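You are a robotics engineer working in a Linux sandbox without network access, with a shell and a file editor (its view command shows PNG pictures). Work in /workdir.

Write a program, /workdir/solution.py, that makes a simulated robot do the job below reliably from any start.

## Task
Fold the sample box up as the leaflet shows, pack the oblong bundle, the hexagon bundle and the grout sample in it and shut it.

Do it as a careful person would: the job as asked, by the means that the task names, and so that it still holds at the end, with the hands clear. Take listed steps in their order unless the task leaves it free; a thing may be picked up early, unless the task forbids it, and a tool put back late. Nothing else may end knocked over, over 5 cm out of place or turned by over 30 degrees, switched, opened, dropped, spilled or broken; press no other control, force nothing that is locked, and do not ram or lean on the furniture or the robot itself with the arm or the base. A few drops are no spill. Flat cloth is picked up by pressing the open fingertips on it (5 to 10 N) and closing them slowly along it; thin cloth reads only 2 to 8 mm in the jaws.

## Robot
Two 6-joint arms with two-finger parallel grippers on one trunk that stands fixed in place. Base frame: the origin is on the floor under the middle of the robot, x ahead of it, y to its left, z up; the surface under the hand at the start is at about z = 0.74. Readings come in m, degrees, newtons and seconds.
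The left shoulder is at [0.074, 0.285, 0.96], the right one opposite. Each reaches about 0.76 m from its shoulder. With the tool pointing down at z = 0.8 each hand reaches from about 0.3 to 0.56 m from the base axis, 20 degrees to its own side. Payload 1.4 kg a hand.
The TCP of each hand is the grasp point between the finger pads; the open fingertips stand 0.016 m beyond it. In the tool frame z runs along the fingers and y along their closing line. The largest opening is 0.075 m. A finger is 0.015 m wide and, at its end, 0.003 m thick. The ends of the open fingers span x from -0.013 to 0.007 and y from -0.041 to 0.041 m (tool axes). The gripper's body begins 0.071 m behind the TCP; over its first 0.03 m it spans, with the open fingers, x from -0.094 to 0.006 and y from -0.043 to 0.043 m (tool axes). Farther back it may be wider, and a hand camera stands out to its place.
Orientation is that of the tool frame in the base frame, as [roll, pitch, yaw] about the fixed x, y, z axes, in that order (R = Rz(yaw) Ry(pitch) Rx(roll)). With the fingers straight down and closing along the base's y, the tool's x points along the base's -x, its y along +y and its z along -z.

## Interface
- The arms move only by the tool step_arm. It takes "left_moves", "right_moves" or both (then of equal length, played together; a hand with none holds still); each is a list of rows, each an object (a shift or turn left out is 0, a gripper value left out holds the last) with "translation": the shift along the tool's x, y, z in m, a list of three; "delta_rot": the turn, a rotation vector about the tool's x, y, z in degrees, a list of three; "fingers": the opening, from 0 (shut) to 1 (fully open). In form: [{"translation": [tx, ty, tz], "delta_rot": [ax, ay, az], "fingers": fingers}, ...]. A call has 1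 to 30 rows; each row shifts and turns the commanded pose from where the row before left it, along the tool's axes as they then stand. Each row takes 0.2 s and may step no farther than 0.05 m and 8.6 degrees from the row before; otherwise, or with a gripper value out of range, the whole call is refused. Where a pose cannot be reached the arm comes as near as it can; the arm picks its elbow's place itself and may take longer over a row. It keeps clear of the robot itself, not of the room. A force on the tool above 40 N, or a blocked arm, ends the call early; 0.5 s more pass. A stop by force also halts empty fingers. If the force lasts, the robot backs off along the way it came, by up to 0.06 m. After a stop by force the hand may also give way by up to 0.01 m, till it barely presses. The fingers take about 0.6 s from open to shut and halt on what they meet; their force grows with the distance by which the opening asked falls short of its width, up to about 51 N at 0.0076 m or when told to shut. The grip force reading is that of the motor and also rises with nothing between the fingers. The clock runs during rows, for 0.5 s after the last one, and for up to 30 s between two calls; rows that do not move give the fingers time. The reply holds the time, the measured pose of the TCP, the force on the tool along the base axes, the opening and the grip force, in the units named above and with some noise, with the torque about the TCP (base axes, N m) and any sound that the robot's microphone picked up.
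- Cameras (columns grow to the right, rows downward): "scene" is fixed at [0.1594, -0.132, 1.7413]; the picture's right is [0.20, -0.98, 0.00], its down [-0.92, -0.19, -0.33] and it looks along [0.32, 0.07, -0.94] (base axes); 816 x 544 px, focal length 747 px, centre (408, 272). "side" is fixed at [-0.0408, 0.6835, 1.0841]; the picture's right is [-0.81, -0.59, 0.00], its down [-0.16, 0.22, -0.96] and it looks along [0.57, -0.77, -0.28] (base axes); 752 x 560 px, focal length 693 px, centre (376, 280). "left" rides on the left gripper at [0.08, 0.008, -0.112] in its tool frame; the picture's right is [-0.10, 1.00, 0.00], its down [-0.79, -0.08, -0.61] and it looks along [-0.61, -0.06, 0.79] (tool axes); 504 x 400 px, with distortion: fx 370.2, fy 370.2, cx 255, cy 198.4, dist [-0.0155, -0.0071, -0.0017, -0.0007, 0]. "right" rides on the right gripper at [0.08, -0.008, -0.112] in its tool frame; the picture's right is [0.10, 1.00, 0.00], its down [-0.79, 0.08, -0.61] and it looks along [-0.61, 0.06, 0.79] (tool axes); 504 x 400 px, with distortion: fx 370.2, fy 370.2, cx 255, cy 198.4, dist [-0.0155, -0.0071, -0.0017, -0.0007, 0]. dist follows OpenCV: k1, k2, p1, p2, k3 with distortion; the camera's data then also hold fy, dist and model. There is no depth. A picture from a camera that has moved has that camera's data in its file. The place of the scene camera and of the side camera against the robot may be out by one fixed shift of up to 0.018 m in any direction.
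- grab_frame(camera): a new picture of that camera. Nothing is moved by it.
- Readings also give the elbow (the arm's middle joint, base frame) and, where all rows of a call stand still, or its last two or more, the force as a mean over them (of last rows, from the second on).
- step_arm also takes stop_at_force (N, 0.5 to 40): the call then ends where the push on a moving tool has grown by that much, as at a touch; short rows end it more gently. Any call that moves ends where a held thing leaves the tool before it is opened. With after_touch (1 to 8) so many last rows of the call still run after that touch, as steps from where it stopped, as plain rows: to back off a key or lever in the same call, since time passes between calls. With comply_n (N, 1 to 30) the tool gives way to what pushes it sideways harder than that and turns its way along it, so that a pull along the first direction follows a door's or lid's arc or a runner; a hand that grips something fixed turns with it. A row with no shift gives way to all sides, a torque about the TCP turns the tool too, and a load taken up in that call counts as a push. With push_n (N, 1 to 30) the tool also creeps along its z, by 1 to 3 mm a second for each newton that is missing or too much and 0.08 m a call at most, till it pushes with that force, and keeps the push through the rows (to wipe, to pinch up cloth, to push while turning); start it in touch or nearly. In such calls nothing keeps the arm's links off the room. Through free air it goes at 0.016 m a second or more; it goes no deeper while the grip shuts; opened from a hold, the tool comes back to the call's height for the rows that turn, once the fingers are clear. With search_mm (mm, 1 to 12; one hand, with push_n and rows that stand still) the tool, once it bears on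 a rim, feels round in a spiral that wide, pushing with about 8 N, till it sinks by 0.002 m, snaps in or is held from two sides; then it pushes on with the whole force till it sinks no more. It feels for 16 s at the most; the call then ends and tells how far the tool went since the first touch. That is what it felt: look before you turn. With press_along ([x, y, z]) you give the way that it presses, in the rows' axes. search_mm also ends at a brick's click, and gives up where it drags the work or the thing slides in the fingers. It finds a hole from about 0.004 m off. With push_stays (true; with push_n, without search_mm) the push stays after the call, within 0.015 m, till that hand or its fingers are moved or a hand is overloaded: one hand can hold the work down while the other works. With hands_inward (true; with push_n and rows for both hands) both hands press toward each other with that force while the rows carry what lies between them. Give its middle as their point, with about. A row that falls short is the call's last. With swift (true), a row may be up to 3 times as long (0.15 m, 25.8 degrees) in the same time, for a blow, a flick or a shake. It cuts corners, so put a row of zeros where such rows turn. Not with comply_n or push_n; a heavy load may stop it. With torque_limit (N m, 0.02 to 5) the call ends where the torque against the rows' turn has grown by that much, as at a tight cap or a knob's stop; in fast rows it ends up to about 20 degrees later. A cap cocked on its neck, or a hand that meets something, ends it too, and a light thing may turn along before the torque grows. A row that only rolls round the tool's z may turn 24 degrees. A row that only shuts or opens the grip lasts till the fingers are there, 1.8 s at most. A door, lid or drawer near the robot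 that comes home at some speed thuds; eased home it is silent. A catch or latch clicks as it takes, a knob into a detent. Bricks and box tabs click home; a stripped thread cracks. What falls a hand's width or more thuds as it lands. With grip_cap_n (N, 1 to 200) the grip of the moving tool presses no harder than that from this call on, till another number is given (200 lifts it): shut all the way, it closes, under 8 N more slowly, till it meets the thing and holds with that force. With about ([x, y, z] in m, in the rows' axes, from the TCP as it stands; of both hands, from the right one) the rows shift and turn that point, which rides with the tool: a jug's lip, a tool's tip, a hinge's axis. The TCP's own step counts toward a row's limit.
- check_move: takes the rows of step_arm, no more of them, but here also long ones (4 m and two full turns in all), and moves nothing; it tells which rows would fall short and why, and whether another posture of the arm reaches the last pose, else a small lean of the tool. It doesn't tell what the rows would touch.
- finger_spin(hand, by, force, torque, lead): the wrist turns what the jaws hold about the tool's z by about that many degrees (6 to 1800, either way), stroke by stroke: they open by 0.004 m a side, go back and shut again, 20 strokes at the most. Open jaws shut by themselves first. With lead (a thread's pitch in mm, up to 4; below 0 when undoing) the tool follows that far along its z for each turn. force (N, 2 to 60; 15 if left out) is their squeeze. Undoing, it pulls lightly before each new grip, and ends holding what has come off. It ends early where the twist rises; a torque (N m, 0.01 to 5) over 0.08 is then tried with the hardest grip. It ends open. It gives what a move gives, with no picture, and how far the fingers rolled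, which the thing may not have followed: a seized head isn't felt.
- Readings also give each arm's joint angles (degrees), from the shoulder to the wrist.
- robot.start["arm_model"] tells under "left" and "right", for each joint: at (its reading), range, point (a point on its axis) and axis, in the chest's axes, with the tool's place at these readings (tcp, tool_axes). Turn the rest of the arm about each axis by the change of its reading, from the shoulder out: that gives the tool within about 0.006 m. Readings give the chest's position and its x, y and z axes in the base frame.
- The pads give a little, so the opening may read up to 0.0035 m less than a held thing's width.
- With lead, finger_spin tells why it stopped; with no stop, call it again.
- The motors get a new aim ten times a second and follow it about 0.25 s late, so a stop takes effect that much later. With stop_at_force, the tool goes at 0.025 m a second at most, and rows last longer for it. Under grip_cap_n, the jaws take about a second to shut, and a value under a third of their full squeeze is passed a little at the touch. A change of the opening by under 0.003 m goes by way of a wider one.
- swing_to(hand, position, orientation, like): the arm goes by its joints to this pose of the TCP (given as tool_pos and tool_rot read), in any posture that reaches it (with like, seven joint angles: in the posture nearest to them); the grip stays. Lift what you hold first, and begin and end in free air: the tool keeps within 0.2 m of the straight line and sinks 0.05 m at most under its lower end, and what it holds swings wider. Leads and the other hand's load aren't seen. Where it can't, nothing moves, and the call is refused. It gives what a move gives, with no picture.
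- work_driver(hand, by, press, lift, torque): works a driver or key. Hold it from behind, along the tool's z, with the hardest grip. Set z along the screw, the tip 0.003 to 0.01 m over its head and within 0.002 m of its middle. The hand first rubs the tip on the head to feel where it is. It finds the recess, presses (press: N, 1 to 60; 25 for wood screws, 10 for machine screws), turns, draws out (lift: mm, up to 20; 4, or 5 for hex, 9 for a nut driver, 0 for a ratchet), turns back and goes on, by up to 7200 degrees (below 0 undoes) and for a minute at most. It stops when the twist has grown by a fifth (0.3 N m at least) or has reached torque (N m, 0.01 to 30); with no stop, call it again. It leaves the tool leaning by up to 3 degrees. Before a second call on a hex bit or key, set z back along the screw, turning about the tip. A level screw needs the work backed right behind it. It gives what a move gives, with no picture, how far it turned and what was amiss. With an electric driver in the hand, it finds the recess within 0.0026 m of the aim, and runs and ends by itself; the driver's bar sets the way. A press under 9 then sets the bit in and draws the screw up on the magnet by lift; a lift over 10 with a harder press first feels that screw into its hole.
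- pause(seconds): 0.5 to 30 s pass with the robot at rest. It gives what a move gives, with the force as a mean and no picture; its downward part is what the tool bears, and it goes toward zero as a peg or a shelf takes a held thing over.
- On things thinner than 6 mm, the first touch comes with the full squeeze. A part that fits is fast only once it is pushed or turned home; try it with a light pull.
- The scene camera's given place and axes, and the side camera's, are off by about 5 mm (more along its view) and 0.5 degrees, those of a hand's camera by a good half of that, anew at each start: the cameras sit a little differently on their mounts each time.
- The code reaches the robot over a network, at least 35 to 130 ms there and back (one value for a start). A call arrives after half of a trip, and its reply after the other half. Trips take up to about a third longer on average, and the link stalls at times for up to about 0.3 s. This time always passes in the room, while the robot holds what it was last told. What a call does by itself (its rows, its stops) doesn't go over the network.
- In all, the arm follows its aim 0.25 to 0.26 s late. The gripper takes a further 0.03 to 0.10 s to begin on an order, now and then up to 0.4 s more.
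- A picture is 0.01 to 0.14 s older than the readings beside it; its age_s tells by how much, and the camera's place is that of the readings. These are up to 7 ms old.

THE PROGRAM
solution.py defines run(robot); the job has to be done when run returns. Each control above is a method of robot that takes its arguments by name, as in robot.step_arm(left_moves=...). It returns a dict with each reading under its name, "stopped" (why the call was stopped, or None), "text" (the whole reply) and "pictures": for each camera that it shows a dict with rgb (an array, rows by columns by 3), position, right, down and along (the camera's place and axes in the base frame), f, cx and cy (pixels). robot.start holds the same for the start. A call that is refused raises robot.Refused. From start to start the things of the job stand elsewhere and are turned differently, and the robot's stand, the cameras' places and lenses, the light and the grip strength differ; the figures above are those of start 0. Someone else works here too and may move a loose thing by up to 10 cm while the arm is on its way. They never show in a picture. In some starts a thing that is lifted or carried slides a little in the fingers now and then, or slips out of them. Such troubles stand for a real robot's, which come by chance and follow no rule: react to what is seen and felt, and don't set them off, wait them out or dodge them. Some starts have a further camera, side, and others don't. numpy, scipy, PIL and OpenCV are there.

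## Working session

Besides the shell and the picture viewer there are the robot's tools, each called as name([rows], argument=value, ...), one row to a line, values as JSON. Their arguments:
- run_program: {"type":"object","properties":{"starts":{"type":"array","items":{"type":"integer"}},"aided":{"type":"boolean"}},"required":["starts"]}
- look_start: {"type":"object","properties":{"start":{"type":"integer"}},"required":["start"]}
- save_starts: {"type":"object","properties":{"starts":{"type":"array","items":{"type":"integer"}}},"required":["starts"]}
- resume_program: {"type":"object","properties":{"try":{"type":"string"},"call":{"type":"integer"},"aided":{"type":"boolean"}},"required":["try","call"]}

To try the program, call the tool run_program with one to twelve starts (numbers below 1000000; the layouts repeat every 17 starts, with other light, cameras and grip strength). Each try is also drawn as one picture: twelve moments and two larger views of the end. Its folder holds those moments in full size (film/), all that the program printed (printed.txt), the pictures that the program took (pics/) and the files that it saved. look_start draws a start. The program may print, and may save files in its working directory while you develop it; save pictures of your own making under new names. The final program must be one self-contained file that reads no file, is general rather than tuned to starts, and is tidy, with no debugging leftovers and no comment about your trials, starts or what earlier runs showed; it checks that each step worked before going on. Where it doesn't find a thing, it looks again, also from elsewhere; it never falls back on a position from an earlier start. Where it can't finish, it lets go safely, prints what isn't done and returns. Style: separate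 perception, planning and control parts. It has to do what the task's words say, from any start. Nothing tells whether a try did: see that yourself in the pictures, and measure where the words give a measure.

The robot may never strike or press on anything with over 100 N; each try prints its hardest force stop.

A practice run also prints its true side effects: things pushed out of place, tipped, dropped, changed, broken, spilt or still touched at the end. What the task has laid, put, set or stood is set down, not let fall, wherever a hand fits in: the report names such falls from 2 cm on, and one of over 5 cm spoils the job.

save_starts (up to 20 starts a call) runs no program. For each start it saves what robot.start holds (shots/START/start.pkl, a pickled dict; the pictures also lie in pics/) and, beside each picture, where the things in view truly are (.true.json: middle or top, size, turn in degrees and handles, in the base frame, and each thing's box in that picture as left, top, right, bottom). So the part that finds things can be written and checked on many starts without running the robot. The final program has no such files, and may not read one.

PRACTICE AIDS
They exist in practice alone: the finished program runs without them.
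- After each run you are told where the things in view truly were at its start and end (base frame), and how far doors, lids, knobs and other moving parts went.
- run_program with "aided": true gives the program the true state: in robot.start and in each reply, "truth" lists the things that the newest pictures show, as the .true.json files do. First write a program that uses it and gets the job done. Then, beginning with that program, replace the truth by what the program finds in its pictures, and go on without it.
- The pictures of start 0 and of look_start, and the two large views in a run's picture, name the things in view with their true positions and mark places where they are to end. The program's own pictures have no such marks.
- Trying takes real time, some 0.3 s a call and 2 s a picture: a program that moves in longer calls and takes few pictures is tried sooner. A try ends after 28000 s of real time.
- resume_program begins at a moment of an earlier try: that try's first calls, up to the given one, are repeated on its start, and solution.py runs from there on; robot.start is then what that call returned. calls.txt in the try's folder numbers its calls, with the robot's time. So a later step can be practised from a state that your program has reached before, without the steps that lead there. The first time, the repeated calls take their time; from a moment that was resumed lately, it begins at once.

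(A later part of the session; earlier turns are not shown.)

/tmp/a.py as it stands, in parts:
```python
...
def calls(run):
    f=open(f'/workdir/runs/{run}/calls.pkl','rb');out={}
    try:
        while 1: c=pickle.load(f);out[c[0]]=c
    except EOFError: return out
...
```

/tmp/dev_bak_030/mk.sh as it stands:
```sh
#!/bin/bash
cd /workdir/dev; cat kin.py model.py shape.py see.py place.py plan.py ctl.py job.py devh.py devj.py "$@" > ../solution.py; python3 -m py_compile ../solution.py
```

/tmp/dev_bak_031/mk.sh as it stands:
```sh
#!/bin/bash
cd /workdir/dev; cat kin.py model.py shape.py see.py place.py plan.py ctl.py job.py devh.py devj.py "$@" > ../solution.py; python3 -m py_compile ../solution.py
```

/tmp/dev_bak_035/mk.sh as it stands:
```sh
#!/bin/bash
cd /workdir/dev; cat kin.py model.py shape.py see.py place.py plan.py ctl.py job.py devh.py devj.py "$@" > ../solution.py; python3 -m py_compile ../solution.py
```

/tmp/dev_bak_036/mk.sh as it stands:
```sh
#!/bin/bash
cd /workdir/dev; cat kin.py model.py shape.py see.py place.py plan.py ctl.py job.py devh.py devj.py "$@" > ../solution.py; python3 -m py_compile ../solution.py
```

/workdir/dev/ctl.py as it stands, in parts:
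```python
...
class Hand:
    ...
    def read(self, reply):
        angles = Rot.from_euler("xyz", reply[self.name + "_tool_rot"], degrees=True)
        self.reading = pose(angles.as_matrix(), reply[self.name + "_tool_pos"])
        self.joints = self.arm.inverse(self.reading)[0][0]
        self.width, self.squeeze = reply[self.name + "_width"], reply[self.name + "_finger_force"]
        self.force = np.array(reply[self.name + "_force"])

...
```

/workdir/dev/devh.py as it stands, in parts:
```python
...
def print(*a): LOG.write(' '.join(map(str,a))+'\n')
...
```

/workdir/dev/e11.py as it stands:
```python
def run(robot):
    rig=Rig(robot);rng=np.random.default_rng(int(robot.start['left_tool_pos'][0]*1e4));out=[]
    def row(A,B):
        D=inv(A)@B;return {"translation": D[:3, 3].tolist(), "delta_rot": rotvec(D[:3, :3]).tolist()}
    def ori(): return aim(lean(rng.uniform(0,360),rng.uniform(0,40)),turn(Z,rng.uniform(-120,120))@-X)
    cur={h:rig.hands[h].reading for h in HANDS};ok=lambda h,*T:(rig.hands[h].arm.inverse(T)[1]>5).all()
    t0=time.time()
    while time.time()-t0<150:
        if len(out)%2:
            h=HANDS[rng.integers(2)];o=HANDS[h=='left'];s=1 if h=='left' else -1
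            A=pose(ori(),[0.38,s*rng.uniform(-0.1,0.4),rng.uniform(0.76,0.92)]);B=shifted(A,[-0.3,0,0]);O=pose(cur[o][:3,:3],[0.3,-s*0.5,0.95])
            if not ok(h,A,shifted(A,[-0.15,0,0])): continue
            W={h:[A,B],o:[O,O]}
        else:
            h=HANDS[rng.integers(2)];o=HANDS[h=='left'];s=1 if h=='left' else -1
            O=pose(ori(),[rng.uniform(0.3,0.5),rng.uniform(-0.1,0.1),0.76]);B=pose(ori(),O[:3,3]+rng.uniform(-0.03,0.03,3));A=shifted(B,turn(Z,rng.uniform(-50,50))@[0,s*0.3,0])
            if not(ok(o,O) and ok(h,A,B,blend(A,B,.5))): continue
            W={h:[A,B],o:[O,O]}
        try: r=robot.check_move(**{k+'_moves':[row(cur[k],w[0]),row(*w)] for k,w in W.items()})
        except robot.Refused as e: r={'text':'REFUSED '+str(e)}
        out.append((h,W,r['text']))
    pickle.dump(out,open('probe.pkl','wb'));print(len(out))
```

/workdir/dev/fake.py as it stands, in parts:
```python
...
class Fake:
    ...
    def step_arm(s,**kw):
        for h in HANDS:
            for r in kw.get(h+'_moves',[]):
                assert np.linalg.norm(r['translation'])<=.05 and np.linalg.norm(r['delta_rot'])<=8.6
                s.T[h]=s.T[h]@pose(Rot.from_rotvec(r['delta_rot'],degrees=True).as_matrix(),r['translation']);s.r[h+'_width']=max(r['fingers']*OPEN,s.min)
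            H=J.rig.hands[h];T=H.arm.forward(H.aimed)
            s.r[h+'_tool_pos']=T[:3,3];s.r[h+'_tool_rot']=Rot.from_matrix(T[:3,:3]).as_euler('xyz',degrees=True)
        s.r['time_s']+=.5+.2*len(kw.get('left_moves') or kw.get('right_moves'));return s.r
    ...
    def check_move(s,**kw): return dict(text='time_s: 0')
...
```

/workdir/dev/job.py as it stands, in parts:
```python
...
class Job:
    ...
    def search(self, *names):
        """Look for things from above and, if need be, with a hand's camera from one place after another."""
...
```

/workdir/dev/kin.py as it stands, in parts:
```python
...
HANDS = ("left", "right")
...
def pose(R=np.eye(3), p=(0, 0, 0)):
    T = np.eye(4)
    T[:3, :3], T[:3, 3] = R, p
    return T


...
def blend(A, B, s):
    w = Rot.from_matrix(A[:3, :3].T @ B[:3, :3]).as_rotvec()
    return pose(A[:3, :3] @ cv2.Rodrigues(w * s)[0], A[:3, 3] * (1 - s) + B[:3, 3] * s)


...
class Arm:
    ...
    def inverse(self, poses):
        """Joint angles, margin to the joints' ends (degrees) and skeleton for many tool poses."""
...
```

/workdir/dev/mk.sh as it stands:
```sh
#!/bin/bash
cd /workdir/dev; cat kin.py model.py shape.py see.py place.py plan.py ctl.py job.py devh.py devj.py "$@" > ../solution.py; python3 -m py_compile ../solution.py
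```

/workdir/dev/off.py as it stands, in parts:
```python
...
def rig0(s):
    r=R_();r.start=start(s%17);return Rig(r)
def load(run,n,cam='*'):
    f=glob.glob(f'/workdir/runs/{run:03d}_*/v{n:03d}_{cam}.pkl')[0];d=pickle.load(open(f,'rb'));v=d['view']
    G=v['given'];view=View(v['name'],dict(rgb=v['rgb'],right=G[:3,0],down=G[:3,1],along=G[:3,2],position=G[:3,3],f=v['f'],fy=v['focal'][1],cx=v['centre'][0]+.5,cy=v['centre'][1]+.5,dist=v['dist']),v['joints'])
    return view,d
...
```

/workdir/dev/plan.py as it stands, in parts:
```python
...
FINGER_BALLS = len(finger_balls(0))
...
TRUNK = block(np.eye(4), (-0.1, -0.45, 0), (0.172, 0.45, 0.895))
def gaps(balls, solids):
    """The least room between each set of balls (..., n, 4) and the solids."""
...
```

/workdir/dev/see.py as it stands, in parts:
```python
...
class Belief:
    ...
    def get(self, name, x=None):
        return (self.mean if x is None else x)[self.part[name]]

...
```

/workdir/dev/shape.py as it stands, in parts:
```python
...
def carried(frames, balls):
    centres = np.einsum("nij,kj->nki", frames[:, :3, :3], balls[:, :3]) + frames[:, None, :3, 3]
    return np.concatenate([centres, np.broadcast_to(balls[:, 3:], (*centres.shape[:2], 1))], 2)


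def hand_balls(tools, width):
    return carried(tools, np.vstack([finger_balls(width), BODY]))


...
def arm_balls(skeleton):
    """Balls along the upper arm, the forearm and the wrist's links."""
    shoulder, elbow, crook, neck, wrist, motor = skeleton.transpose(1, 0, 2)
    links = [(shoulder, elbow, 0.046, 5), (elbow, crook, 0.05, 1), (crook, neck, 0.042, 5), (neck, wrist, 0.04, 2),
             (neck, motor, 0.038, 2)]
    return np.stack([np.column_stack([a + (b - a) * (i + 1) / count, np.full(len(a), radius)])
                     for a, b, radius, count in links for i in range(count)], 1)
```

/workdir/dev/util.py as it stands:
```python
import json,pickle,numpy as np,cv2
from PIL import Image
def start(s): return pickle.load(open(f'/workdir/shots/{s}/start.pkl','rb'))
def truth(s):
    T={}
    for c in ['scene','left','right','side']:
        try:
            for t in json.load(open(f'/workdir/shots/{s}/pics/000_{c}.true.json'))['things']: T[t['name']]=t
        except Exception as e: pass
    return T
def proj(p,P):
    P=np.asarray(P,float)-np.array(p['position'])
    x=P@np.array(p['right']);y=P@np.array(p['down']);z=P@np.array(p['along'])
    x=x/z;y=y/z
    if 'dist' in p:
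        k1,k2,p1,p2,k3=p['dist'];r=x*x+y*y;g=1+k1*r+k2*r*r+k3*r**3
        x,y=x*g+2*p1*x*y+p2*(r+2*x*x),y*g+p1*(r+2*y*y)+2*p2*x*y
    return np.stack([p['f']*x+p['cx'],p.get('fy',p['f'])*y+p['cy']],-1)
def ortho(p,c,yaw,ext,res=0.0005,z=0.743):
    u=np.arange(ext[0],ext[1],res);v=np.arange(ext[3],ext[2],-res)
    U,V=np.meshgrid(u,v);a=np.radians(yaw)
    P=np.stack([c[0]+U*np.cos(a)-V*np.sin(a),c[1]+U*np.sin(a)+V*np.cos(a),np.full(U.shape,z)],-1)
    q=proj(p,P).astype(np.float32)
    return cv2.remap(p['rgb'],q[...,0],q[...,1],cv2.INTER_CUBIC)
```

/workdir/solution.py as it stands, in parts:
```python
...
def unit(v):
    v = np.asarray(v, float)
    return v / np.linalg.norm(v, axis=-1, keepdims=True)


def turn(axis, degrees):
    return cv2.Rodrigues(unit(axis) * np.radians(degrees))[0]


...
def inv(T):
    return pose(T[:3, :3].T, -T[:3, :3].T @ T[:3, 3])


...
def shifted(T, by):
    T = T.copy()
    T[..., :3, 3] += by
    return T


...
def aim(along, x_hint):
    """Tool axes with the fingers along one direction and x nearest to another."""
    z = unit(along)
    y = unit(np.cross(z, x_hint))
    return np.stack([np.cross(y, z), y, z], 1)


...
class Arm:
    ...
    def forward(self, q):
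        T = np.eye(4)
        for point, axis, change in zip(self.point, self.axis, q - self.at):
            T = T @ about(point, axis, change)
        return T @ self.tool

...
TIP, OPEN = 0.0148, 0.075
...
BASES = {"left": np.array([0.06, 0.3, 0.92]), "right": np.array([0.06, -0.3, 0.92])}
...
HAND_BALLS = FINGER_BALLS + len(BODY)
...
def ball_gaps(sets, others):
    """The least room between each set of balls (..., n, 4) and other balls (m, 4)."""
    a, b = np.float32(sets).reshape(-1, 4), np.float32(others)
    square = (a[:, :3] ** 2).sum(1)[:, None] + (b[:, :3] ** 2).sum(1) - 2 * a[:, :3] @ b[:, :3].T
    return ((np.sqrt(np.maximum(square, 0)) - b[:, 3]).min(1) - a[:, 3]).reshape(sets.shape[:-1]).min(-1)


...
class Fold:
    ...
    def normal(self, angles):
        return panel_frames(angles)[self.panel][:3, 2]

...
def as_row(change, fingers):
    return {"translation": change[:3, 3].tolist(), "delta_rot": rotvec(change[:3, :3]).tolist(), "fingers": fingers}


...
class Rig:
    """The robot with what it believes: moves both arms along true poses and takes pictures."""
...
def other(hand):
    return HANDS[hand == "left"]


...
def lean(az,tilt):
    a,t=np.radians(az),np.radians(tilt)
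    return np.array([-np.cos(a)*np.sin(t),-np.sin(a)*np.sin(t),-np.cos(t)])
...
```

```bash
cd /workdir; cat dev/off.py; grep -h "fall short" runs/037_start*/log.txt | cut -c1-330 | sort -u | shuf -n 2 --random-source=/bin/ls; cat > dev/an5.py <<'E'
import pickle,sys,re,glob,numpy as np
sys.path.insert(0,'/workdir/dev');from off import *
np.set_printoptions(precision=0,suppress=True)
def P(r,h): return pose(Rot.from_euler('xyz',r[h+'_tool_rot'],degrees=True).as_matrix(),r[h+'_tool_pos'])
arms=rig0(0).belief.arms
def B(h,T,w): return np.concatenate([hand_balls(T[None],w),arm_balls(arms[h].inverse(T)[2])],1)[0]
for d in sorted(glob.glob('/workdir/runs/03[567]_start*')):
    log=open(f'{d}/log.txt').read()
    m=re.search(r'>> (\d+) \[.(\w+) hand out of reach[^\n]*?row (\d+): ([^;]*); short by ([\d.]*) m and ([\d.]*)',log)
    if not m: continue
    f=open(f'{d}/calls.pkl','rb');C={}
    while 1:
        n,k,kw,r=pickle.load(f)
        if k!='step_arm':continue
        for h in HANDS:
            if h not in C: C[h]=P(r,h);continue
            rows=kw.get(h+'_moves',[])
            for w in rows[:int(m[3]) if n==int(m[1]) else 99]: C[h]=C[h]@pose(Rot.from_rotvec(w['delta_rot'],degrees=True).as_matrix(),w['translation'])
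            if r['stopped'] and rows: C[h]=P(r,h)
        if n==int(m[1]): break
    h=m[2];o=HANDS[h=='left'];a=B(h,C[h],r[h+'_width']);out=[]
    if 'body' in m[4]: g=gaps(a[:,None],[TRUNK]);out=['trunk %.0f ball %d'%(1000*g.min(),g.argmin()-FINGER_BALLS),1000*a[g.argmin()],arms[h].inverse(C[h])[0]]
    else:
      for T in (C[o],P(r,o)):
        b=B(o,T,r[o+'_width']);G=np.linalg.norm(a[:,None,:3]-b[:,:3],axis=2)-a[:,3:]-b[:,3];i,j=np.unravel_index(G.argmin(),G.shape);out.append('%.0f (%d,%d)'%(1000*G.min(),i-FINGER_BALLS,j-FINGER_BALLS))
    print(d[-11:],m[1],h[0],m[4][19:],m[5],m[6],*out)
E
python3 dev/an5.py
```

```text
import sys,glob,pickle;sys.path.insert(0,'/workdir/dev')
from util import *
for f in('kin','model','shape','see','place','plan','ctl'): exec(open(f'/workdir/dev/{f}.py').read())
np.set_printoptions(precision=1,suppress=True,linewidth=200)
class R_:pass
def rig0(s):
    r=R_();r.start=start(s%17);return Rig(r)
def load(run,n,cam='*'):
    f=glob.glob(f'/workdir/runs/{run:03d}_*/v{n:03d}_{cam}.pkl')[0];d=pickle.load(open(f,'rb'));v=d['view']
    G=v['given'];view=View(v['name'],dict(rgb=v['rgb'],right=G[:3,0],down=G[:3,1],along=G[:3,2],position=G[:3,3],f=v['f'],fy=v['focal'][1],cx=v['centre'][0]+.5,cy=v['centre'][1]+.5,dist=v['dist']),v['joints'])
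    return view,d
SITES=pickle.load(open('/workdir/dev/sites.pkl','rb'))
def scene0(s,at=None,free=False,**angles):
    rig=rig0(s);T=truth(s);t=T['sample box'];at=at or (*t['centre'][:2],t['yaw'])
    table,leaf=SITES[s];things={k:pose(turn(Z,T[k]['yaw']),T[k]['centre']) for k in ITEMS}
    if free: table=rectangle(0.1,1,-.6,1);leaf=pose(p=(1.2,0,TABLE));things={}
    return Scene({h:rig.hands[h].arm for h in HANDS},np.array(rig.robot.start['pictures']['scene']['position']),table,leaf,things,pose(turn(Z,at[2]),[at[0],at[1],TABLE]),{**dict.fromkeys(CREASES,0.0),**{k.replace('_',' '):v for k,v in angles.items()}})
def say(o):
    if o is None: return '-'
    R=o.keys[1][:3,:3];return f"{o.hand[0]} c={o.cost:.2f} at={np.round(np.array(o.made_of[1] if isinstance(o.made_of,tuple) else o.made_of)*1000)} tilt={tilt_of(R):.0f} az={np.degrees(np.arctan2(-R[1,2],-R[0,2])):.0f} x={np.degrees(np.arctan2(R[1,0],R[0,0])):.0f}"
  >> 363 ["right hand would fall short: row 1 (row 1: the arm would meet the robot's body; short by 0.011 m and 3.0 degrees; another posture of the arm reaches the last pose)"]
  >> 762 ['left hand would fall short: row 14 (row 14: the arm would meet the other arm; short by 0.02 m and 7.0 degrees; no clear posture reaches the last pose from here; it does with the tool turned by [-21.0, -22.0, -1.0] degrees about the base axes)']
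/035_start0 35 l the robot's body 0.004 1.0 trunk -5 ball 19 [189. 219. 844.  22.] [[  5.  16. 148.   9. 101.  39.]]
035_start17 32 l the robot's body 0.01 2.0 trunk -8 ball 19 [186. 237. 843.  22.] [[  4.  16. 148.   7. 100.  30.]]
/036_start0 212 r the other arm 0.029 2.0 58 (19,2) 60 (19,32)
/036_start1 455 r the robot's body 0.016 3.0 trunk -0 ball 19 [194. -65. 794.  22.] [[ 41.  36. 126.  23. 113.  72.]]
036_start12 439 r the robot's body 0.01 2.0 trunk -14 ball 19 [ 180. -160.  818.   22.] [[ 29.  27. 139.  11. 107.  43.]]
/036_start3 411 r the robot's body 0.011 2.0 trunk -23 ball 19 [ 171. -152.  832.   22.] [[ 32.  30. 135.  16.  99.  37.]]
/036_start8 354 r the robot's body 0.004 1.0 trunk -17 ball 19 [ 177. -158.  813.   22.] [[ 32.  28. 139.   6. 106.  36.]]
/036_start9 338 r the other arm 0.003 5.0 20 (19,32) 15 (19,12)
/037_start0 257 r the other arm 0.003 4.0 47 (19,32) 38 (19,3)
037_start11 335 r the robot's body 0.008 2.0 trunk -9 ball 19 [ 185. -130.  807.   22.] [[ 33.  30. 136.   9. 107.  48.]]
037_start13 287 r the robot's body 0.007 1.0 trunk -9 ball 19 [185. -81. 809.  22.] [[ 40.  33. 129.  18. 108.  61.]]
037_start15 237 l the other arm 0.006 1.0 37 (31,-42) 37 (31,-42)
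037_start23 300 r the robot's body 0.017 3.0 trunk -23 ball 19 [ 171. -166.  816.   22.] [[ 32.  28. 140.   7. 104.  34.]]
037_start26 77 r the other arm 0.007 0.0 60 (24,30) 59 (24,31)
037_start32 347 r the robot's body 0.008 2.0 trunk -17 ball 19 [ 177. -215.  842.   22.] [[ 20.  20. 144.   7.  96.  21.]]
037_start43 100 r the other arm 0.005 0.0 56 (24,30) 57 (24,30)
/037_start9 342 r the robot's body 0.017 3.0 trunk -16 ball 19 [ 178. -161.  806.   22.] [[ 33.  29. 139.   4. 106.  33.]]
```

```bash
cd /workdir; cat > dev/e20.py <<'E'
import re
def run(robot):
    rig=Rig(robot);arms=rig.belief.arms;rng=np.random.default_rng(int(os.getcwd().split('start')[-1]));out=[]
    B=lambda h,T: np.concatenate([hand_balls(T[None],OPEN),arm_balls(arms[h].inverse(T)[2])],1)[0]
    def rnd(h,near=None):
        while 1:
            p=np.array([rng.uniform(.27,.52),rng.uniform(-.2,.25),rng.uniform(.74,.92)]) if near is None else near
            T=pose(aim(lean(rng.uniform(0,360),rng.uniform(0,48)),turn(Z,rng.uniform(0,360))@X),p+rng.normal(size=3)*.01)
            if arms[h].inverse(T)[1][0]>8: return T
            if near is not None: near=near*.97+.03*np.array([.3,BASES[h][1],.85])
    gap=lambda P: ball_gaps(B('left',P['left']),B('right',P['right']))
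    trunk=lambda h,T: gaps(B(h,T)[:HAND_BALLS],[TRUNK])
    t0=time.time();n=0
    while len(out)<420 and time.time()-t0<420:
        body=len(out)%6==5
        if body:
            h=HANDS[rng.integers(2)];o=other(h)
            A={o:rig.hands[o].reading if o=='right' else pose(aim(-Z,-X),[.35,.4,.95]),h:rnd(h,np.array([rng.uniform(.2,.3),rng.uniform(-.25,.25),rng.uniform(.68,.95)]))}
            if o=='right':A[o]=pose(aim(-Z,-X),[.35,-.4,.95])
            d=np.array([-1,0,-.3*rng.random()])*.005
            if not .02<trunk(h,A[h])<.07 or gap(A)<.1: continue
        else:
            A={h:rnd(h) for h in HANDS}
            if not .085<gap(A)<.12 or min(trunk(h,A[h]) for h in HANDS)<.03: continue
            h=HANDS[rng.integers(2)];o=other(h);a,b=B(h,A[h]),B(o,A[o]);G=np.linalg.norm(a[:,None,:3]-b[:,:3],axis=2)-a[:,3:]-b[:,3];i,j=np.unravel_index(G.argmin(),G.shape)
            d=unit(unit(b[j,:3]-a[i,:3])+.4*rng.normal(size=3))*.005
        W={}
        for k in HANDS:
            q0=rig.hands[k].joints;q1=arms[k].inverse(A[k])[0][0];via=q1.copy();via[0]=-10*np.sign(BASES[k][1])*-np.sign(arms[k].axis[0,2])
            W[k]=[rig.hands[k].reading]+[arms[k].forward(q) for q in ((q0+via)/2,via,(via+q1)/2)]+[shifted(A[k],d*s*(k==h)) for s in range(27)]
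        t=time.time()
        try: text=robot.check_move(**{k+'_moves':[as_row(inv(P)@Q,1.0) for P,Q in zip(W[k],W[k][1:])] for k in HANDS})['text']
        except robot.Refused as e: print('refused',e);continue
        n+=1;out.append((h,W,text));print(n,'%.2f'%(time.time()-t),text[:400].replace('\n','|'))
    pickle.dump(out,open('probe.pkl','wb'))
    # resynchronising after a move that fell short
    H=rig.hands['right'];show=lambda r,tag: print(tag,r['right_tool_pos'],r['right_tool_rot'],r['stopped'],r['text'][:200].replace('\n','|'))
    r=robot.step_arm(right_moves=[{'translation':[0,.03,0]}]*10);show(r,'toward other')
    try:
        r=robot.swing_to(hand='right',position=r['right_tool_pos'],orientation=r['right_tool_rot']);show(r,'swing same')
    except robot.Refused as e: print('refused',e)
    r=robot.step_arm(right_moves=[{'translation':[0,-.03,0]}]*2);show(r,'back 60')
    r=robot.step_arm(right_moves=[{'translation':[0,-.001,0]}]*2,stop_at_force=.5);show(r,'stop')
E
dev/mk.sh e20.py; tail -3 solution.py | cut -c1-80
```

```text
    except robot.Refused as e: print('refused',e)
    r=robot.step_arm(right_moves=[{'translation':[0,-.03,0]}]*2);show(r,'back 60
    r=robot.step_arm(right_moves=[{'translation':[0,-.001,0]}]*2,stop_at_force=.
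```

run_program(starts=[0,1], aided=true)

```text
start 0: the program ran to its end; ended at 122 s after 424 calls; force stops 0; side effects: none; picture: runs/038_start0/film.png
truly, at the start (base frame, m): sample box middle [0.415, -0.011, 0.741], turned 27.0 degrees; oblong bundle middle [0.444, -0.365, 0.75], turned -12.0 degrees; sample box inside top [0.415, -0.009, 0.743], turned 27.0 degrees; hexagon bundle middle [0.358, -0.232, 0.75], turned 76.0 degrees; grout sample middle [0.57, -0.247, 0.755], turned -47.0 degrees; sample box left back ear middle [0.263, 0.033, 0.741], turned to 0.0 degrees (shut 90.0, open 0.0); sample box back wall middle [0.368, 0.085, 0.741], turned to -0.0 degrees (shut 90.0, open 0.0); sample box left lid wing middle [0.225, 0.132, 0.741], turned to 0.0 degrees (shut 90.0, open 0.0); sample box left side middle [0.311, -0.063, 0.741], turned to 0.0 degrees (shut 90.0, open 0.0); sample box lid middle [0.322, 0.177, 0.741], turned to -0.0 degrees (shut 90.0, open 0.0); sample box left front ear middle [0.359, -0.159, 0.741], turned to -0.0 degrees (shut 90.0, open 0.0); sample box right back ear middle [0.472, 0.137, 0.741], turned to 0.0 degrees (shut 90.0, open 0.0); sample box lid flap middle [0.278, 0.264, 0.741], turned to 0.0 degrees (shut 90.0, open 0.0); sample box right lid wing middle [0.416, 0.227, 0.741], turned to 0.0 degrees (shut 90.0, open 0.0); sample box front wall middle [0.463, -0.107, 0.741], turned to -0.0 degrees (shut 90.0, open 0.0); sample box right side middle [0.52, 0.042, 0.741], turned to 0.0 degrees (shut 90.0, open 0.0)
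truly, at the end (base frame, m): sample box middle [0.415, -0.011, 0.741], turned 27.0 degrees; oblong bundle middle [0.444, -0.365, 0.75], turned -12.0 degrees; sample box inside top [0.415, -0.009, 0.743], turned 27.0 degrees; hexagon bundle middle [0.358, -0.232, 0.75], turned 76.0 degrees; grout sample middle [0.57, -0.247, 0.755], turned -47.0 degrees; sample box left back ear middle [0.263, 0.033, 0.741], turned to 0.0 degrees (shut 90.0, open 0.0); sample box back wall middle [0.368, 0.085, 0.741], turned to -0.0 degrees (shut 90.0, open 0.0); sample box left lid wing middle [0.225, 0.132, 0.741], turned to 0.0 degrees (shut 90.0, open 0.0); sample box left side middle [0.311, -0.063, 0.741], turned to 0.0 degrees (shut 90.0, open 0.0); sample box lid middle [0.322, 0.177, 0.741], turned to -0.0 degrees (shut 90.0, open 0.0); sample box left front ear middle [0.359, -0.159, 0.741], turned to -0.0 degrees (shut 90.0, open 0.0); sample box front wall middle [0.463, -0.107, 0.741], turned to -0.0 degrees (shut 90.0, open 0.0); sample box right back ear middle [0.472, 0.137, 0.741], turned to 0.0 degrees (shut 90.0, open 0.0); sample box lid flap middle [0.278, 0.264, 0.741], turned to 0.0 degrees (shut 90.0, open 0.0); sample box wall top middle [0.476, -0.132, 0.741], turned to -0.0 degrees (shut 90.0, open 0.0); sample box right lid wing middle [0.416, 0.227, 0.741], turned to 0.0 degrees (shut 90.0, open 0.0)
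truly, parts that move: sample box left back ear turns from 90 (shut) to 0 (open) degrees: 0 at the start, 0 to 0 on the way, 0 at the end; sample box back wall turns from 90 (shut) to 0 (open) degrees: -0 at the start, -0 to -0 on the way, -0 at the end; sample box left lid wing turns from 90 (shut) to 0 (open) degrees: 0 at the start, 0 to 0 on the way, 0 at the end; sample box left side turns from 90 (shut) to 0 (open) degrees: 0 at the start, 0 to 0 on the way, 0 at the end; sample box lid turns from 90 (shut) to 0 (open) degrees: -0 at the start, -0 to -0 on the way, -0 at the end; sample box left front ear turns from 90 (shut) to 0 (open) degrees: -0 at the start, -0 to -0 on the way, -0 at the end; sample box right back ear turns from 90 (shut) to 0 (open) degrees: 0 at the start, 0 to 0 on the way, 0 at the end; sample box lid flap turns from 90 (shut) to 0 (open) degrees: 0 at the start, 0 to 0 on the way, 0 at the end

start 1: the program ran to its end; ended at 106 s after 424 calls; force stops 0; side effects: none; picture: runs/038_start1/film.png
truly, at the start (base frame, m): sample box middle [0.468, 0.131, 0.741], turned -18.0 degrees; oblong bundle middle [0.649, -0.332, 0.75], turned 0.0 degrees; sample box inside top [0.469, 0.133, 0.743], turned -18.0 degrees; hexagon bundle middle [0.409, -0.141, 0.75], turned 158.0 degrees; grout sample middle [0.619, -0.149, 0.755], turned 9.0 degrees; sample box left front ear middle [0.324, 0.064, 0.741], turned to -0.0 degrees (shut 90.0, open 0.0); sample box left side middle [0.357, 0.167, 0.741], turned to 0.0 degrees (shut 90.0, open 0.0); sample box front wall middle [0.436, 0.029, 0.741], turned to -0.0 degrees (shut 90.0, open 0.0); sample box wall top middle [0.427, 0.002, 0.741], turned to -0.0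 degrees (shut 90.0, open 0.0); sample box inner wall middle [0.418, -0.025, 0.741], turned to -0.0 degrees (shut 90.0, open 0.0); sample box left back ear middle [0.389, 0.269, 0.741], turned to 0.0 degrees (shut 90.0, open 0.0); sample box back wall middle [0.501, 0.234, 0.741], turned to -0.0 degrees (shut 90.0, open 0.0); sample box right front ear middle [0.547, -0.007, 0.741], turned to -0.0 degrees (shut 90.0, open 0.0); sample box right side middle [0.58, 0.096, 0.741], turned to 0.0 degrees (shut 90.0, open 0.0); sample box left lid wing middle [0.431, 0.366, 0.741], turned to 0.0 degrees (shut 90.0, open 0.0); sample box right back ear middle [0.612, 0.198, 0.741], turned to 0.0 degrees (shut 90.0, open 0.0)
truly, at the end (base frame, m): sample box middle [0.468, 0.131, 0.741], turned -18.0 degrees; oblong bundle middle [0.649, -0.332, 0.75], turned 0.0 degrees; sample box inside top [0.469, 0.133, 0.743], turned -18.0 degrees; hexagon bundle middle [0.409, -0.141, 0.75], turned 158.0 degrees; grout sample middle [0.619, -0.149, 0.755], turned 9.0 degrees; sample box left front ear middle [0.324, 0.064, 0.741], turned to -0.0 degrees (shut 90.0, open 0.0); sample box left side middle [0.357, 0.167, 0.741], turned to 0.0 degrees (shut 90.0, open 0.0); sample box inner wall middle [0.418, -0.025, 0.741], turned to -0.0 degrees (shut 90.0, open 0.0); sample box front wall middle [0.436, 0.029, 0.741], turned to -0.0 degrees (shut 90.0, open 0.0); sample box wall top middle [0.427, 0.002, 0.741], turned to -0.0 degrees (shut 90.0, open 0.0); sample box left back ear middle [0.389, 0.269, 0.741], turned to 0.0 degrees (shut 90.0, open 0.0); sample box back wall middle [0.501, 0.234, 0.741], turned to -0.0 degrees (shut 90.0, open 0.0); sample box right front ear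 middle [0.547, -0.007, 0.741], turned to -0.0 degrees (shut 90.0, open 0.0); sample box right side middle [0.58, 0.096, 0.741], turned to 0.0 degrees (shut 90.0, open 0.0); sample box left lid wing middle [0.431, 0.366, 0.741], turned to 0.0 degrees (shut 90.0, open 0.0); sample box right back ear middle [0.612, 0.198, 0.741], turned to 0.0 degrees (shut 90.0, open 0.0)
truly, parts that move: sample box left front ear turns from 90 (shut) to 0 (open) degrees: -0 at the start, -0 to -0 on the way, -0 at the end; sample box left side turns from 90 (shut) to 0 (open) degrees: 0 at the start, 0 to 0 on the way, 0 at the end; sample box front wall turns from 90 (shut) to 0 (open) degrees: -0 at the start, -0 to -0 on the way, -0 at the end; sample box wall top turns from 90 (shut) to 0 (open) degrees: -0 at the start, -0 to -0 on the way, -0 at the end; sample box inner wall turns from 90 (shut) to 0 (open) degrees: -0 at the start, -0 to -0 on the way, -0 at the end; sample box left back ear turns from 90 (shut) to 0 (open) degrees: 0 at the start, 0 to 0 on the way, 0 at the end; sample box back wall turns from 90 (shut) to 0 (open) degrees: -0 at the start, -0 to -0 on the way, -0 at the end; sample box right front ear turns from 90 (shut) to 0 (open) degrees: -0 at the start, -0 to -0 on the way, -0 at the end
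```

```bash
cd /workdir; tail -4 runs/038_start0/log.txt | cut -c1-250; awk '{s+=$2;n++}END{print s/n}' <(head -400 runs/038_start0/log.txt); cat > dev/an6.py <<'E'
import pickle,sys,re,glob,numpy as np,collections
sys.path.insert(0,'/workdir/dev');from off import *
np.set_printoptions(precision=0,suppress=True)
S=[];TR=[];skip=collections.Counter()
for s in (0,1):
    arms=rig0(s).belief.arms
    for h,W,text in pickle.load(open(f'/workdir/runs/038_start{s}/probe.pkl','rb')):
        ms=re.findall(r'(\w+) hand would fall short: rows? (\d+)[^(]*\(row (\d+): ([^;]*); short by ([\d.]*) m and ([\d.]*)',text)
        if not ms: skip['none']+=1;continue
        m=min(ms,key=lambda m:int(m[2]));k=int(m[2])
        if k<6: skip['early '+m[3]]+=1;continue
        back=min(float(m[4])/.005,1.5)
        P={x:blend(W[x][k],W[x][k-1],back) for x in HANDS}
        if 'other' in m[3]: S.append((arms,P,h))
        elif 'body' in m[3]: TR.append((arms,P,m[0]))
        else: skip[m[3]]+=1
print(len(S),len(TR),skip)
def B(arms,h,T): return np.concatenate([hand_balls(T[None],OPEN),arm_balls(arms[h].inverse(T)[2])],1)[0]
if __name__=='__main__':
  by=collections.defaultdict(list)
  for arms,P,h in S:
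    a,b=(B(arms,x,P[x]) for x in HANDS);G=np.linalg.norm(a[:,None,:3]-b[:,:3],axis=2)-a[:,3:]-b[:,3];i,j=np.unravel_index(G.argmin(),G.shape)
    for x in (i,j): by[max(x-FINGER_BALLS,-1)].append(1000*G.min())
    by[99].append(1000*G.min())
  for k in sorted(by): print(k,len(by[k]),np.percentile(by[k],[0,25,50,75,100]))
  by=collections.defaultdict(list)
  for arms,P,h in TR:
    a=B(arms,h,P[h]);g=gaps(a[:,None],[TRUNK]);by[max(g.argmin()-FINGER_BALLS,-1)].append(1000*g.min())
  for k in sorted(by): print('T',k,len(by[k]),np.percentile(by[k],[0,25,50,75,100]))
E
python3 dev/an6.py
```

```text
toward other [0.3136, -0.0873, 1.0032] [178.7, 0.1, 179.7] None time_s: 119.7|left_tool_pos: [0.2742, 0.0316, 0.9524]|left_tool_rot: [-179.8, 1.2, 179.8]|left_force: [-0.3, 0.0, 0.4]|left_wrist_torque: [0.0, -0.01, 0.0]|left_width: 0.0749|left_finger
swing same [0.3138, -0.0873, 1.0033] [178.6, 0.1, 179.6] None time_s: 120.5|left_tool_pos: [0.2741, 0.0316, 0.9524]|left_tool_rot: [-179.8, 1.2, 179.8]|left_force: [-0.6, -0.4, 0.2]|left_wrist_torque: [0.01, 0.01, -0.01]|left_width: 0.0749|left_finge
back 60 [0.3125, -0.1455, 1.0003] [179.1, -0.4, 179.6] None time_s: 121.5|left_tool_pos: [0.2741, 0.0316, 0.9524]|left_tool_rot: [-179.8, 1.2, 179.8]|left_force: [0.1, 0.1, -0.5]|left_wrist_torque: [-0.04, 0.04, -0.02]|left_width: 0.0749|left_finger_
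stop [0.3114, -0.1459, 0.9996] [179.3, -0.6, 179.7] stopped in row 2 (right hand): the force on the tool changed by as much as was asked; the commanded pose now lies on the row's line, as far along as the tool got time_s: 122.5|left_tool_pos: [0.2741
0.534175
216 109 Counter({'none': 410, 'joint 4 at its end (1 is at the shoulder)': 58, "the arm can't take that pose from this posture": 24, 'joint 6 at its end (1 is at the shoulder)': 19, 'the arm is stretched': 4})
-1 66 [-18.   4.  12.  24.  76.]
0 22 [-20.   4.  19.  25.  55.]
1 4 [-11.  -4.   1.   4.   7.]
2 46 [-12.  11.  18.  32.  74.]
6 2 [3. 3. 4. 4. 5.]
8 1 [-11. -11. -11. -11. -11.]
9 22 [-13.   1.  11.  19.  48.]
10 8 [-12.  -2.   3.  11.  26.]
11 14 [ 4.  9. 22. 32. 74.]
12 1 [-18. -18. -18. -18. -18.]
13 1 [0. 0. 0. 0. 0.]
14 23 [-5.  5. 22. 49. 60.]
19 41 [-15.  -2.   3.  16.  56.]
22 2 [-0.  4.  9. 14. 18.]
25 1 [72. 72. 72. 72. 72.]
27 2 [ 2. 11. 20. 29. 38.]
28 4 [-7. 34. 48. 49. 50.]
29 6 [-6. -1.  1.  8. 12.]
30 41 [-6.  9. 13. 23. 72.]
31 14 [-8. 11. 24. 46. 62.]
32 14 [-3. 26. 43. 50. 76.]
33 9 [-3.  8. 12. 13. 50.]
34 88 [-11.   3.   9.  14.  51.]
99 216 [-20.   4.  12.  24.  76.]
T -1 81 [-55. -21. -14.  -8.  37.]
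T 0 1 [8. 8. 8. 8. 8.]
T 2 1 [8. 8. 8. 8. 8.]
T 9 2 [-19. -12.  -5.   3.  10.]
T 10 1 [-30. -30. -30. -30. -30.]
T 11 1 [6. 6. 6. 6. 6.]
T 19 19 [-44. -20. -18. -10.  18.]
T 34 3 [-27. -15.  -4.  -3.  -3.]
```

```bash
cd /workdir; cat > dev/an7.py <<'E'
from an6 import *
from scipy.optimize import least_squares
FREE=[]
for s in (0,1):
    arms=rig0(s).belief.arms
    for h,W,text in pickle.load(open(f'/workdir/runs/038_start{s}/probe.pkl','rb')):
        if 'fall short' not in text: FREE.append((arms,{x:W[x][-1] for x in HANDS},h))
def prep(L): return [(np.array([P[x] for a,P,h in L]),np.array([a[x].inverse(P[x])[2][0] for a,P,h in L])) for x in HANDS]
D,F=prep(S),prep(FREE)
print(len(FREE))
def balls(p,T,sk):
    hb=np.vstack([p[:NH*4].reshape(-1,4)]);out=[carried(T,hb)]
    sh,el,cr,ne,wr,mo=sk.transpose(1,0,2);r=p[NH*4:]
    for (a,b,n),rr in zip([(sh,el,5),(el,cr,1),(cr,ne,6),(ne,wr,2),(ne,mo,2)],r):
        out+=[np.column_stack([a+(b-a)*(i+1)/n,np.full(len(a),rr)])[:,None] for i in range(n)]
    return np.concatenate(out,1)
def gap(p,D):
    a,b=(balls(p,*d) for d in D);G=np.linalg.norm(a[:,:,None,:3]-b[:,None,:,:3],axis=3)-a[:,:,None,3]-b[:,None,:,3];return G.min((1,2))
H0=np.array([(0,-36,0,18),(0,36,0,18),(-20,-40,-40,25),(-20,40,-40,25),(-75,-25,-72,25),(-75,25,-72,25),(-15,-25,-78,22),(-15,25,-78,22),(-44,0,-105,40),(-44,0,-140,40),(-44,0,-168,45),(40,0,-108,15),(82,0,-114,25)])/1000;NH=len(H0)
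p0=np.r_[H0.ravel(),.05,.055,.048,.045,.043]
f=lambda p:np.r_[gap(p,D)*1000,np.minimum(gap(p,F),0)*1000,(p-p0)*60]
r=least_squares(f,p0,loss='soft_l1',f_scale=3,x_scale=.01,max_nfev=60);p=r.x
print(1000*p[:NH*4].reshape(-1,4).T,1000*p[NH*4:]);g=gap(p,D)*1000;print(np.percentile(g,[0,5,25,50,75,95,100]),np.percentile(gap(p,F)*1000,[0,5,25]))
for i in np.argsort(-g)[:8]:
    a,P,h=S[i];print('%.0f'%g[i],h[0],*[a[x].inverse(P[x])[0][0] for x in HANDS])
E
cd dev; python3 an7.py
```

```text
216 109 Counter({'none': 410, 'joint 4 at its end (1 is at the shoulder)': 58, "the arm can't take that pose from this posture": 24, 'joint 6 at its end (1 is at the shoulder)': 19, 'the arm is stretched': 4})
410
[[   4.   -1.  -33.  -58.  -95. -102.  -31.  -22.  -45.  -45.  -86.   37.   84.]
 [ -54.   31.  -62.   41.  -55.   46.  -23.   45.    4.   70.   37.   -8.   -2.]
 [   8.   13.  -40.  -14.  -70.  -89.  -90.  -75. -106. -155. -176. -120. -115.]
 [   3.   14.   15.    3.    8.    8.    1.   12.   21.   19.   23.    7.   13.]] [ 49. 102.  54.  43.  38.]
[-32. -13.  -3.   1.   9.  26.  39.] [-32.  -3.   9.]
39 l [ 39.  35. 112.  25. 112.  78.] [ 38.  29. 108.  37.  84. -64.]
36 l [ 33.  36. 112.  33. 100.  66.] [ 40.  39.  94.  55. 111. -62.]
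35 l [42. 51. 90. 39. 74. 87.] [ 25.  53.  53.  68.  85. -33.]
33 l [ 43.  28. 128.  21.  92. -96.] [ 34.  54.  58.  77.  71. -44.]
30 l [ 32.  32.  93.  58. 124.  43.] [ 36.  48.  78.  56. 102. -63.]
29 l [ 47.  41.  98.  33.  99. -35.] [ 11.  33. 113.   8.  65.  92.]
29 l [ 42.  37. 113.  31. 118. 105.] [ 39.  30. 118.  35.  99. -91.]
28 r [ 33.  15. 107.  72.  98.  21.] [45. 39. 83. 59. 94. 10.]
```

```bash
cd /workdir/dev; cat > an8.py <<'E'
from an6 import *
from scipy.optimize import least_squares
FREE=[]
for s in (0,1):
    arms=rig0(s).belief.arms
    for h,W,text in pickle.load(open(f'/workdir/runs/038_start{s}/probe.pkl','rb')):
        if 'fall short' not in text: FREE.append((arms,{x:W[x][-1] for x in HANDS},h))
grp=np.r_[np.zeros(FINGER_BALLS,int),1+np.arange(35)]
def prep(L):
    out=[]
    for arms,P,h in L:
        a,b=(B(arms,x,P[x]) for x in HANDS);G=np.linalg.norm(a[:,None,:3]-b[:,:3],axis=2)-a[:,3:]-b[:,3]
        G=np.vstack([G[:FINGER_BALLS].min(0),G[FINGER_BALLS:]]);out.append(np.column_stack([G[:,:FINGER_BALLS].min(1),G[:,FINGER_BALLS:]]))
    return 1000*np.array(out)
D,F=prep(S),prep(FREE)
gap=lambda p,D:(D-p[:,None]-p).min((1,2))
best=None
for t in range(12):
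    r=least_squares(lambda p:np.r_[gap(p,D),np.minimum(gap(p,F),0),p*.05],np.random.default_rng(t).uniform(0,20,36),loss='soft_l1',f_scale=3,max_nfev=60)
    if best is None or r.cost<best.cost:best=r
p=best.x;print(p[0],p[1:21],p[21:]);g=gap(p,D);print(np.percentile(g,[0,5,25,50,75,95,100]),np.percentile(gap(p,F),[0,5,25]))
g0=gap(0*p,D)
for i in np.argsort(-g0)[:14]:
    a,P,h=S[i];sk=[a[x].inverse(P[x])[2][0] for x in HANDS];sk=[np.vstack([s,P[x][:3,3]]) for s,x in zip(sk,HANDS)]
    seg=lambda s,a,b:s[a]+np.linspace(0,1,20)[:,None]*(s[b]-s[a])
    L=[(0,1),(1,3),(3,4),(4,6)]
    print('%.0f'%g0[i],np.array([[np.linalg.norm(seg(sk[0],*u)[:,None]-seg(sk[1],*v),axis=2).min()*1000 for v in L] for u in L]).ravel())
E
python3 an8.py | tail -n +2
```

```text
-4.410362640097739 [ -0. -13.   7. -22.   2. -12. -10.   6.  -4.  -2. -15.  -5.  -4.  -4.  19.   2. -14.   3.  -1. -13.] [11.  4.  0.  2. 42.  4. 42. -5. -9.  1. 14. 25.  8. 15. -4.]
[-21. -14.  -5.   3.  17.  32.  54.] [-34.  -9.   7.]
76 [387. 367. 389. 413. 292. 224. 214. 204. 292. 224. 214. 184. 327. 260. 226. 172.]
74 [403. 362. 369. 395. 349. 251. 226. 224. 353. 251. 220. 196. 376. 266. 221. 190.]
72 [401. 401. 480. 517. 163. 158. 264. 301. 160. 151. 244. 264. 166. 153. 223. 211.]
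62 [354. 335. 363. 377. 280. 203. 176. 165. 283. 203. 176. 165. 327. 259. 213. 166.]
60 [355. 288. 292. 314. 333. 210. 171. 171. 343. 216. 171. 171. 359. 245. 183. 176.]
58 [392. 374. 396. 426. 272. 150. 152. 187. 272. 145. 145. 152. 294. 148. 145. 147.]
58 [377. 342. 354. 381. 326. 176. 158. 148. 328. 176. 158. 148. 361. 240. 208. 165.]
58 [426. 372. 374. 385. 289. 158. 140. 140. 289. 158. 140. 140. 303. 215. 175. 157.]
56 [431. 427. 471. 501. 339. 252. 253. 250. 339. 250. 247. 204. 364. 253. 247. 179.]
56 [398. 385. 411. 442. 264. 161. 166. 212. 264. 148. 148. 171. 292. 148. 148. 164.]
55 [414. 357. 359. 377. 362. 170. 152. 152. 364. 170. 152. 152. 390. 209. 166. 164.]
54 [392. 382. 417. 453. 301. 223. 228. 229. 301. 223. 228. 215. 347. 261. 246. 189.]
53 [374. 318. 322. 358. 355. 198. 176. 172. 360. 198. 176. 172. 394. 251. 210. 178.]
52 [390. 379. 412. 443. 242. 159. 174. 225. 242. 143. 146. 176. 263. 143. 146. 168.]
```

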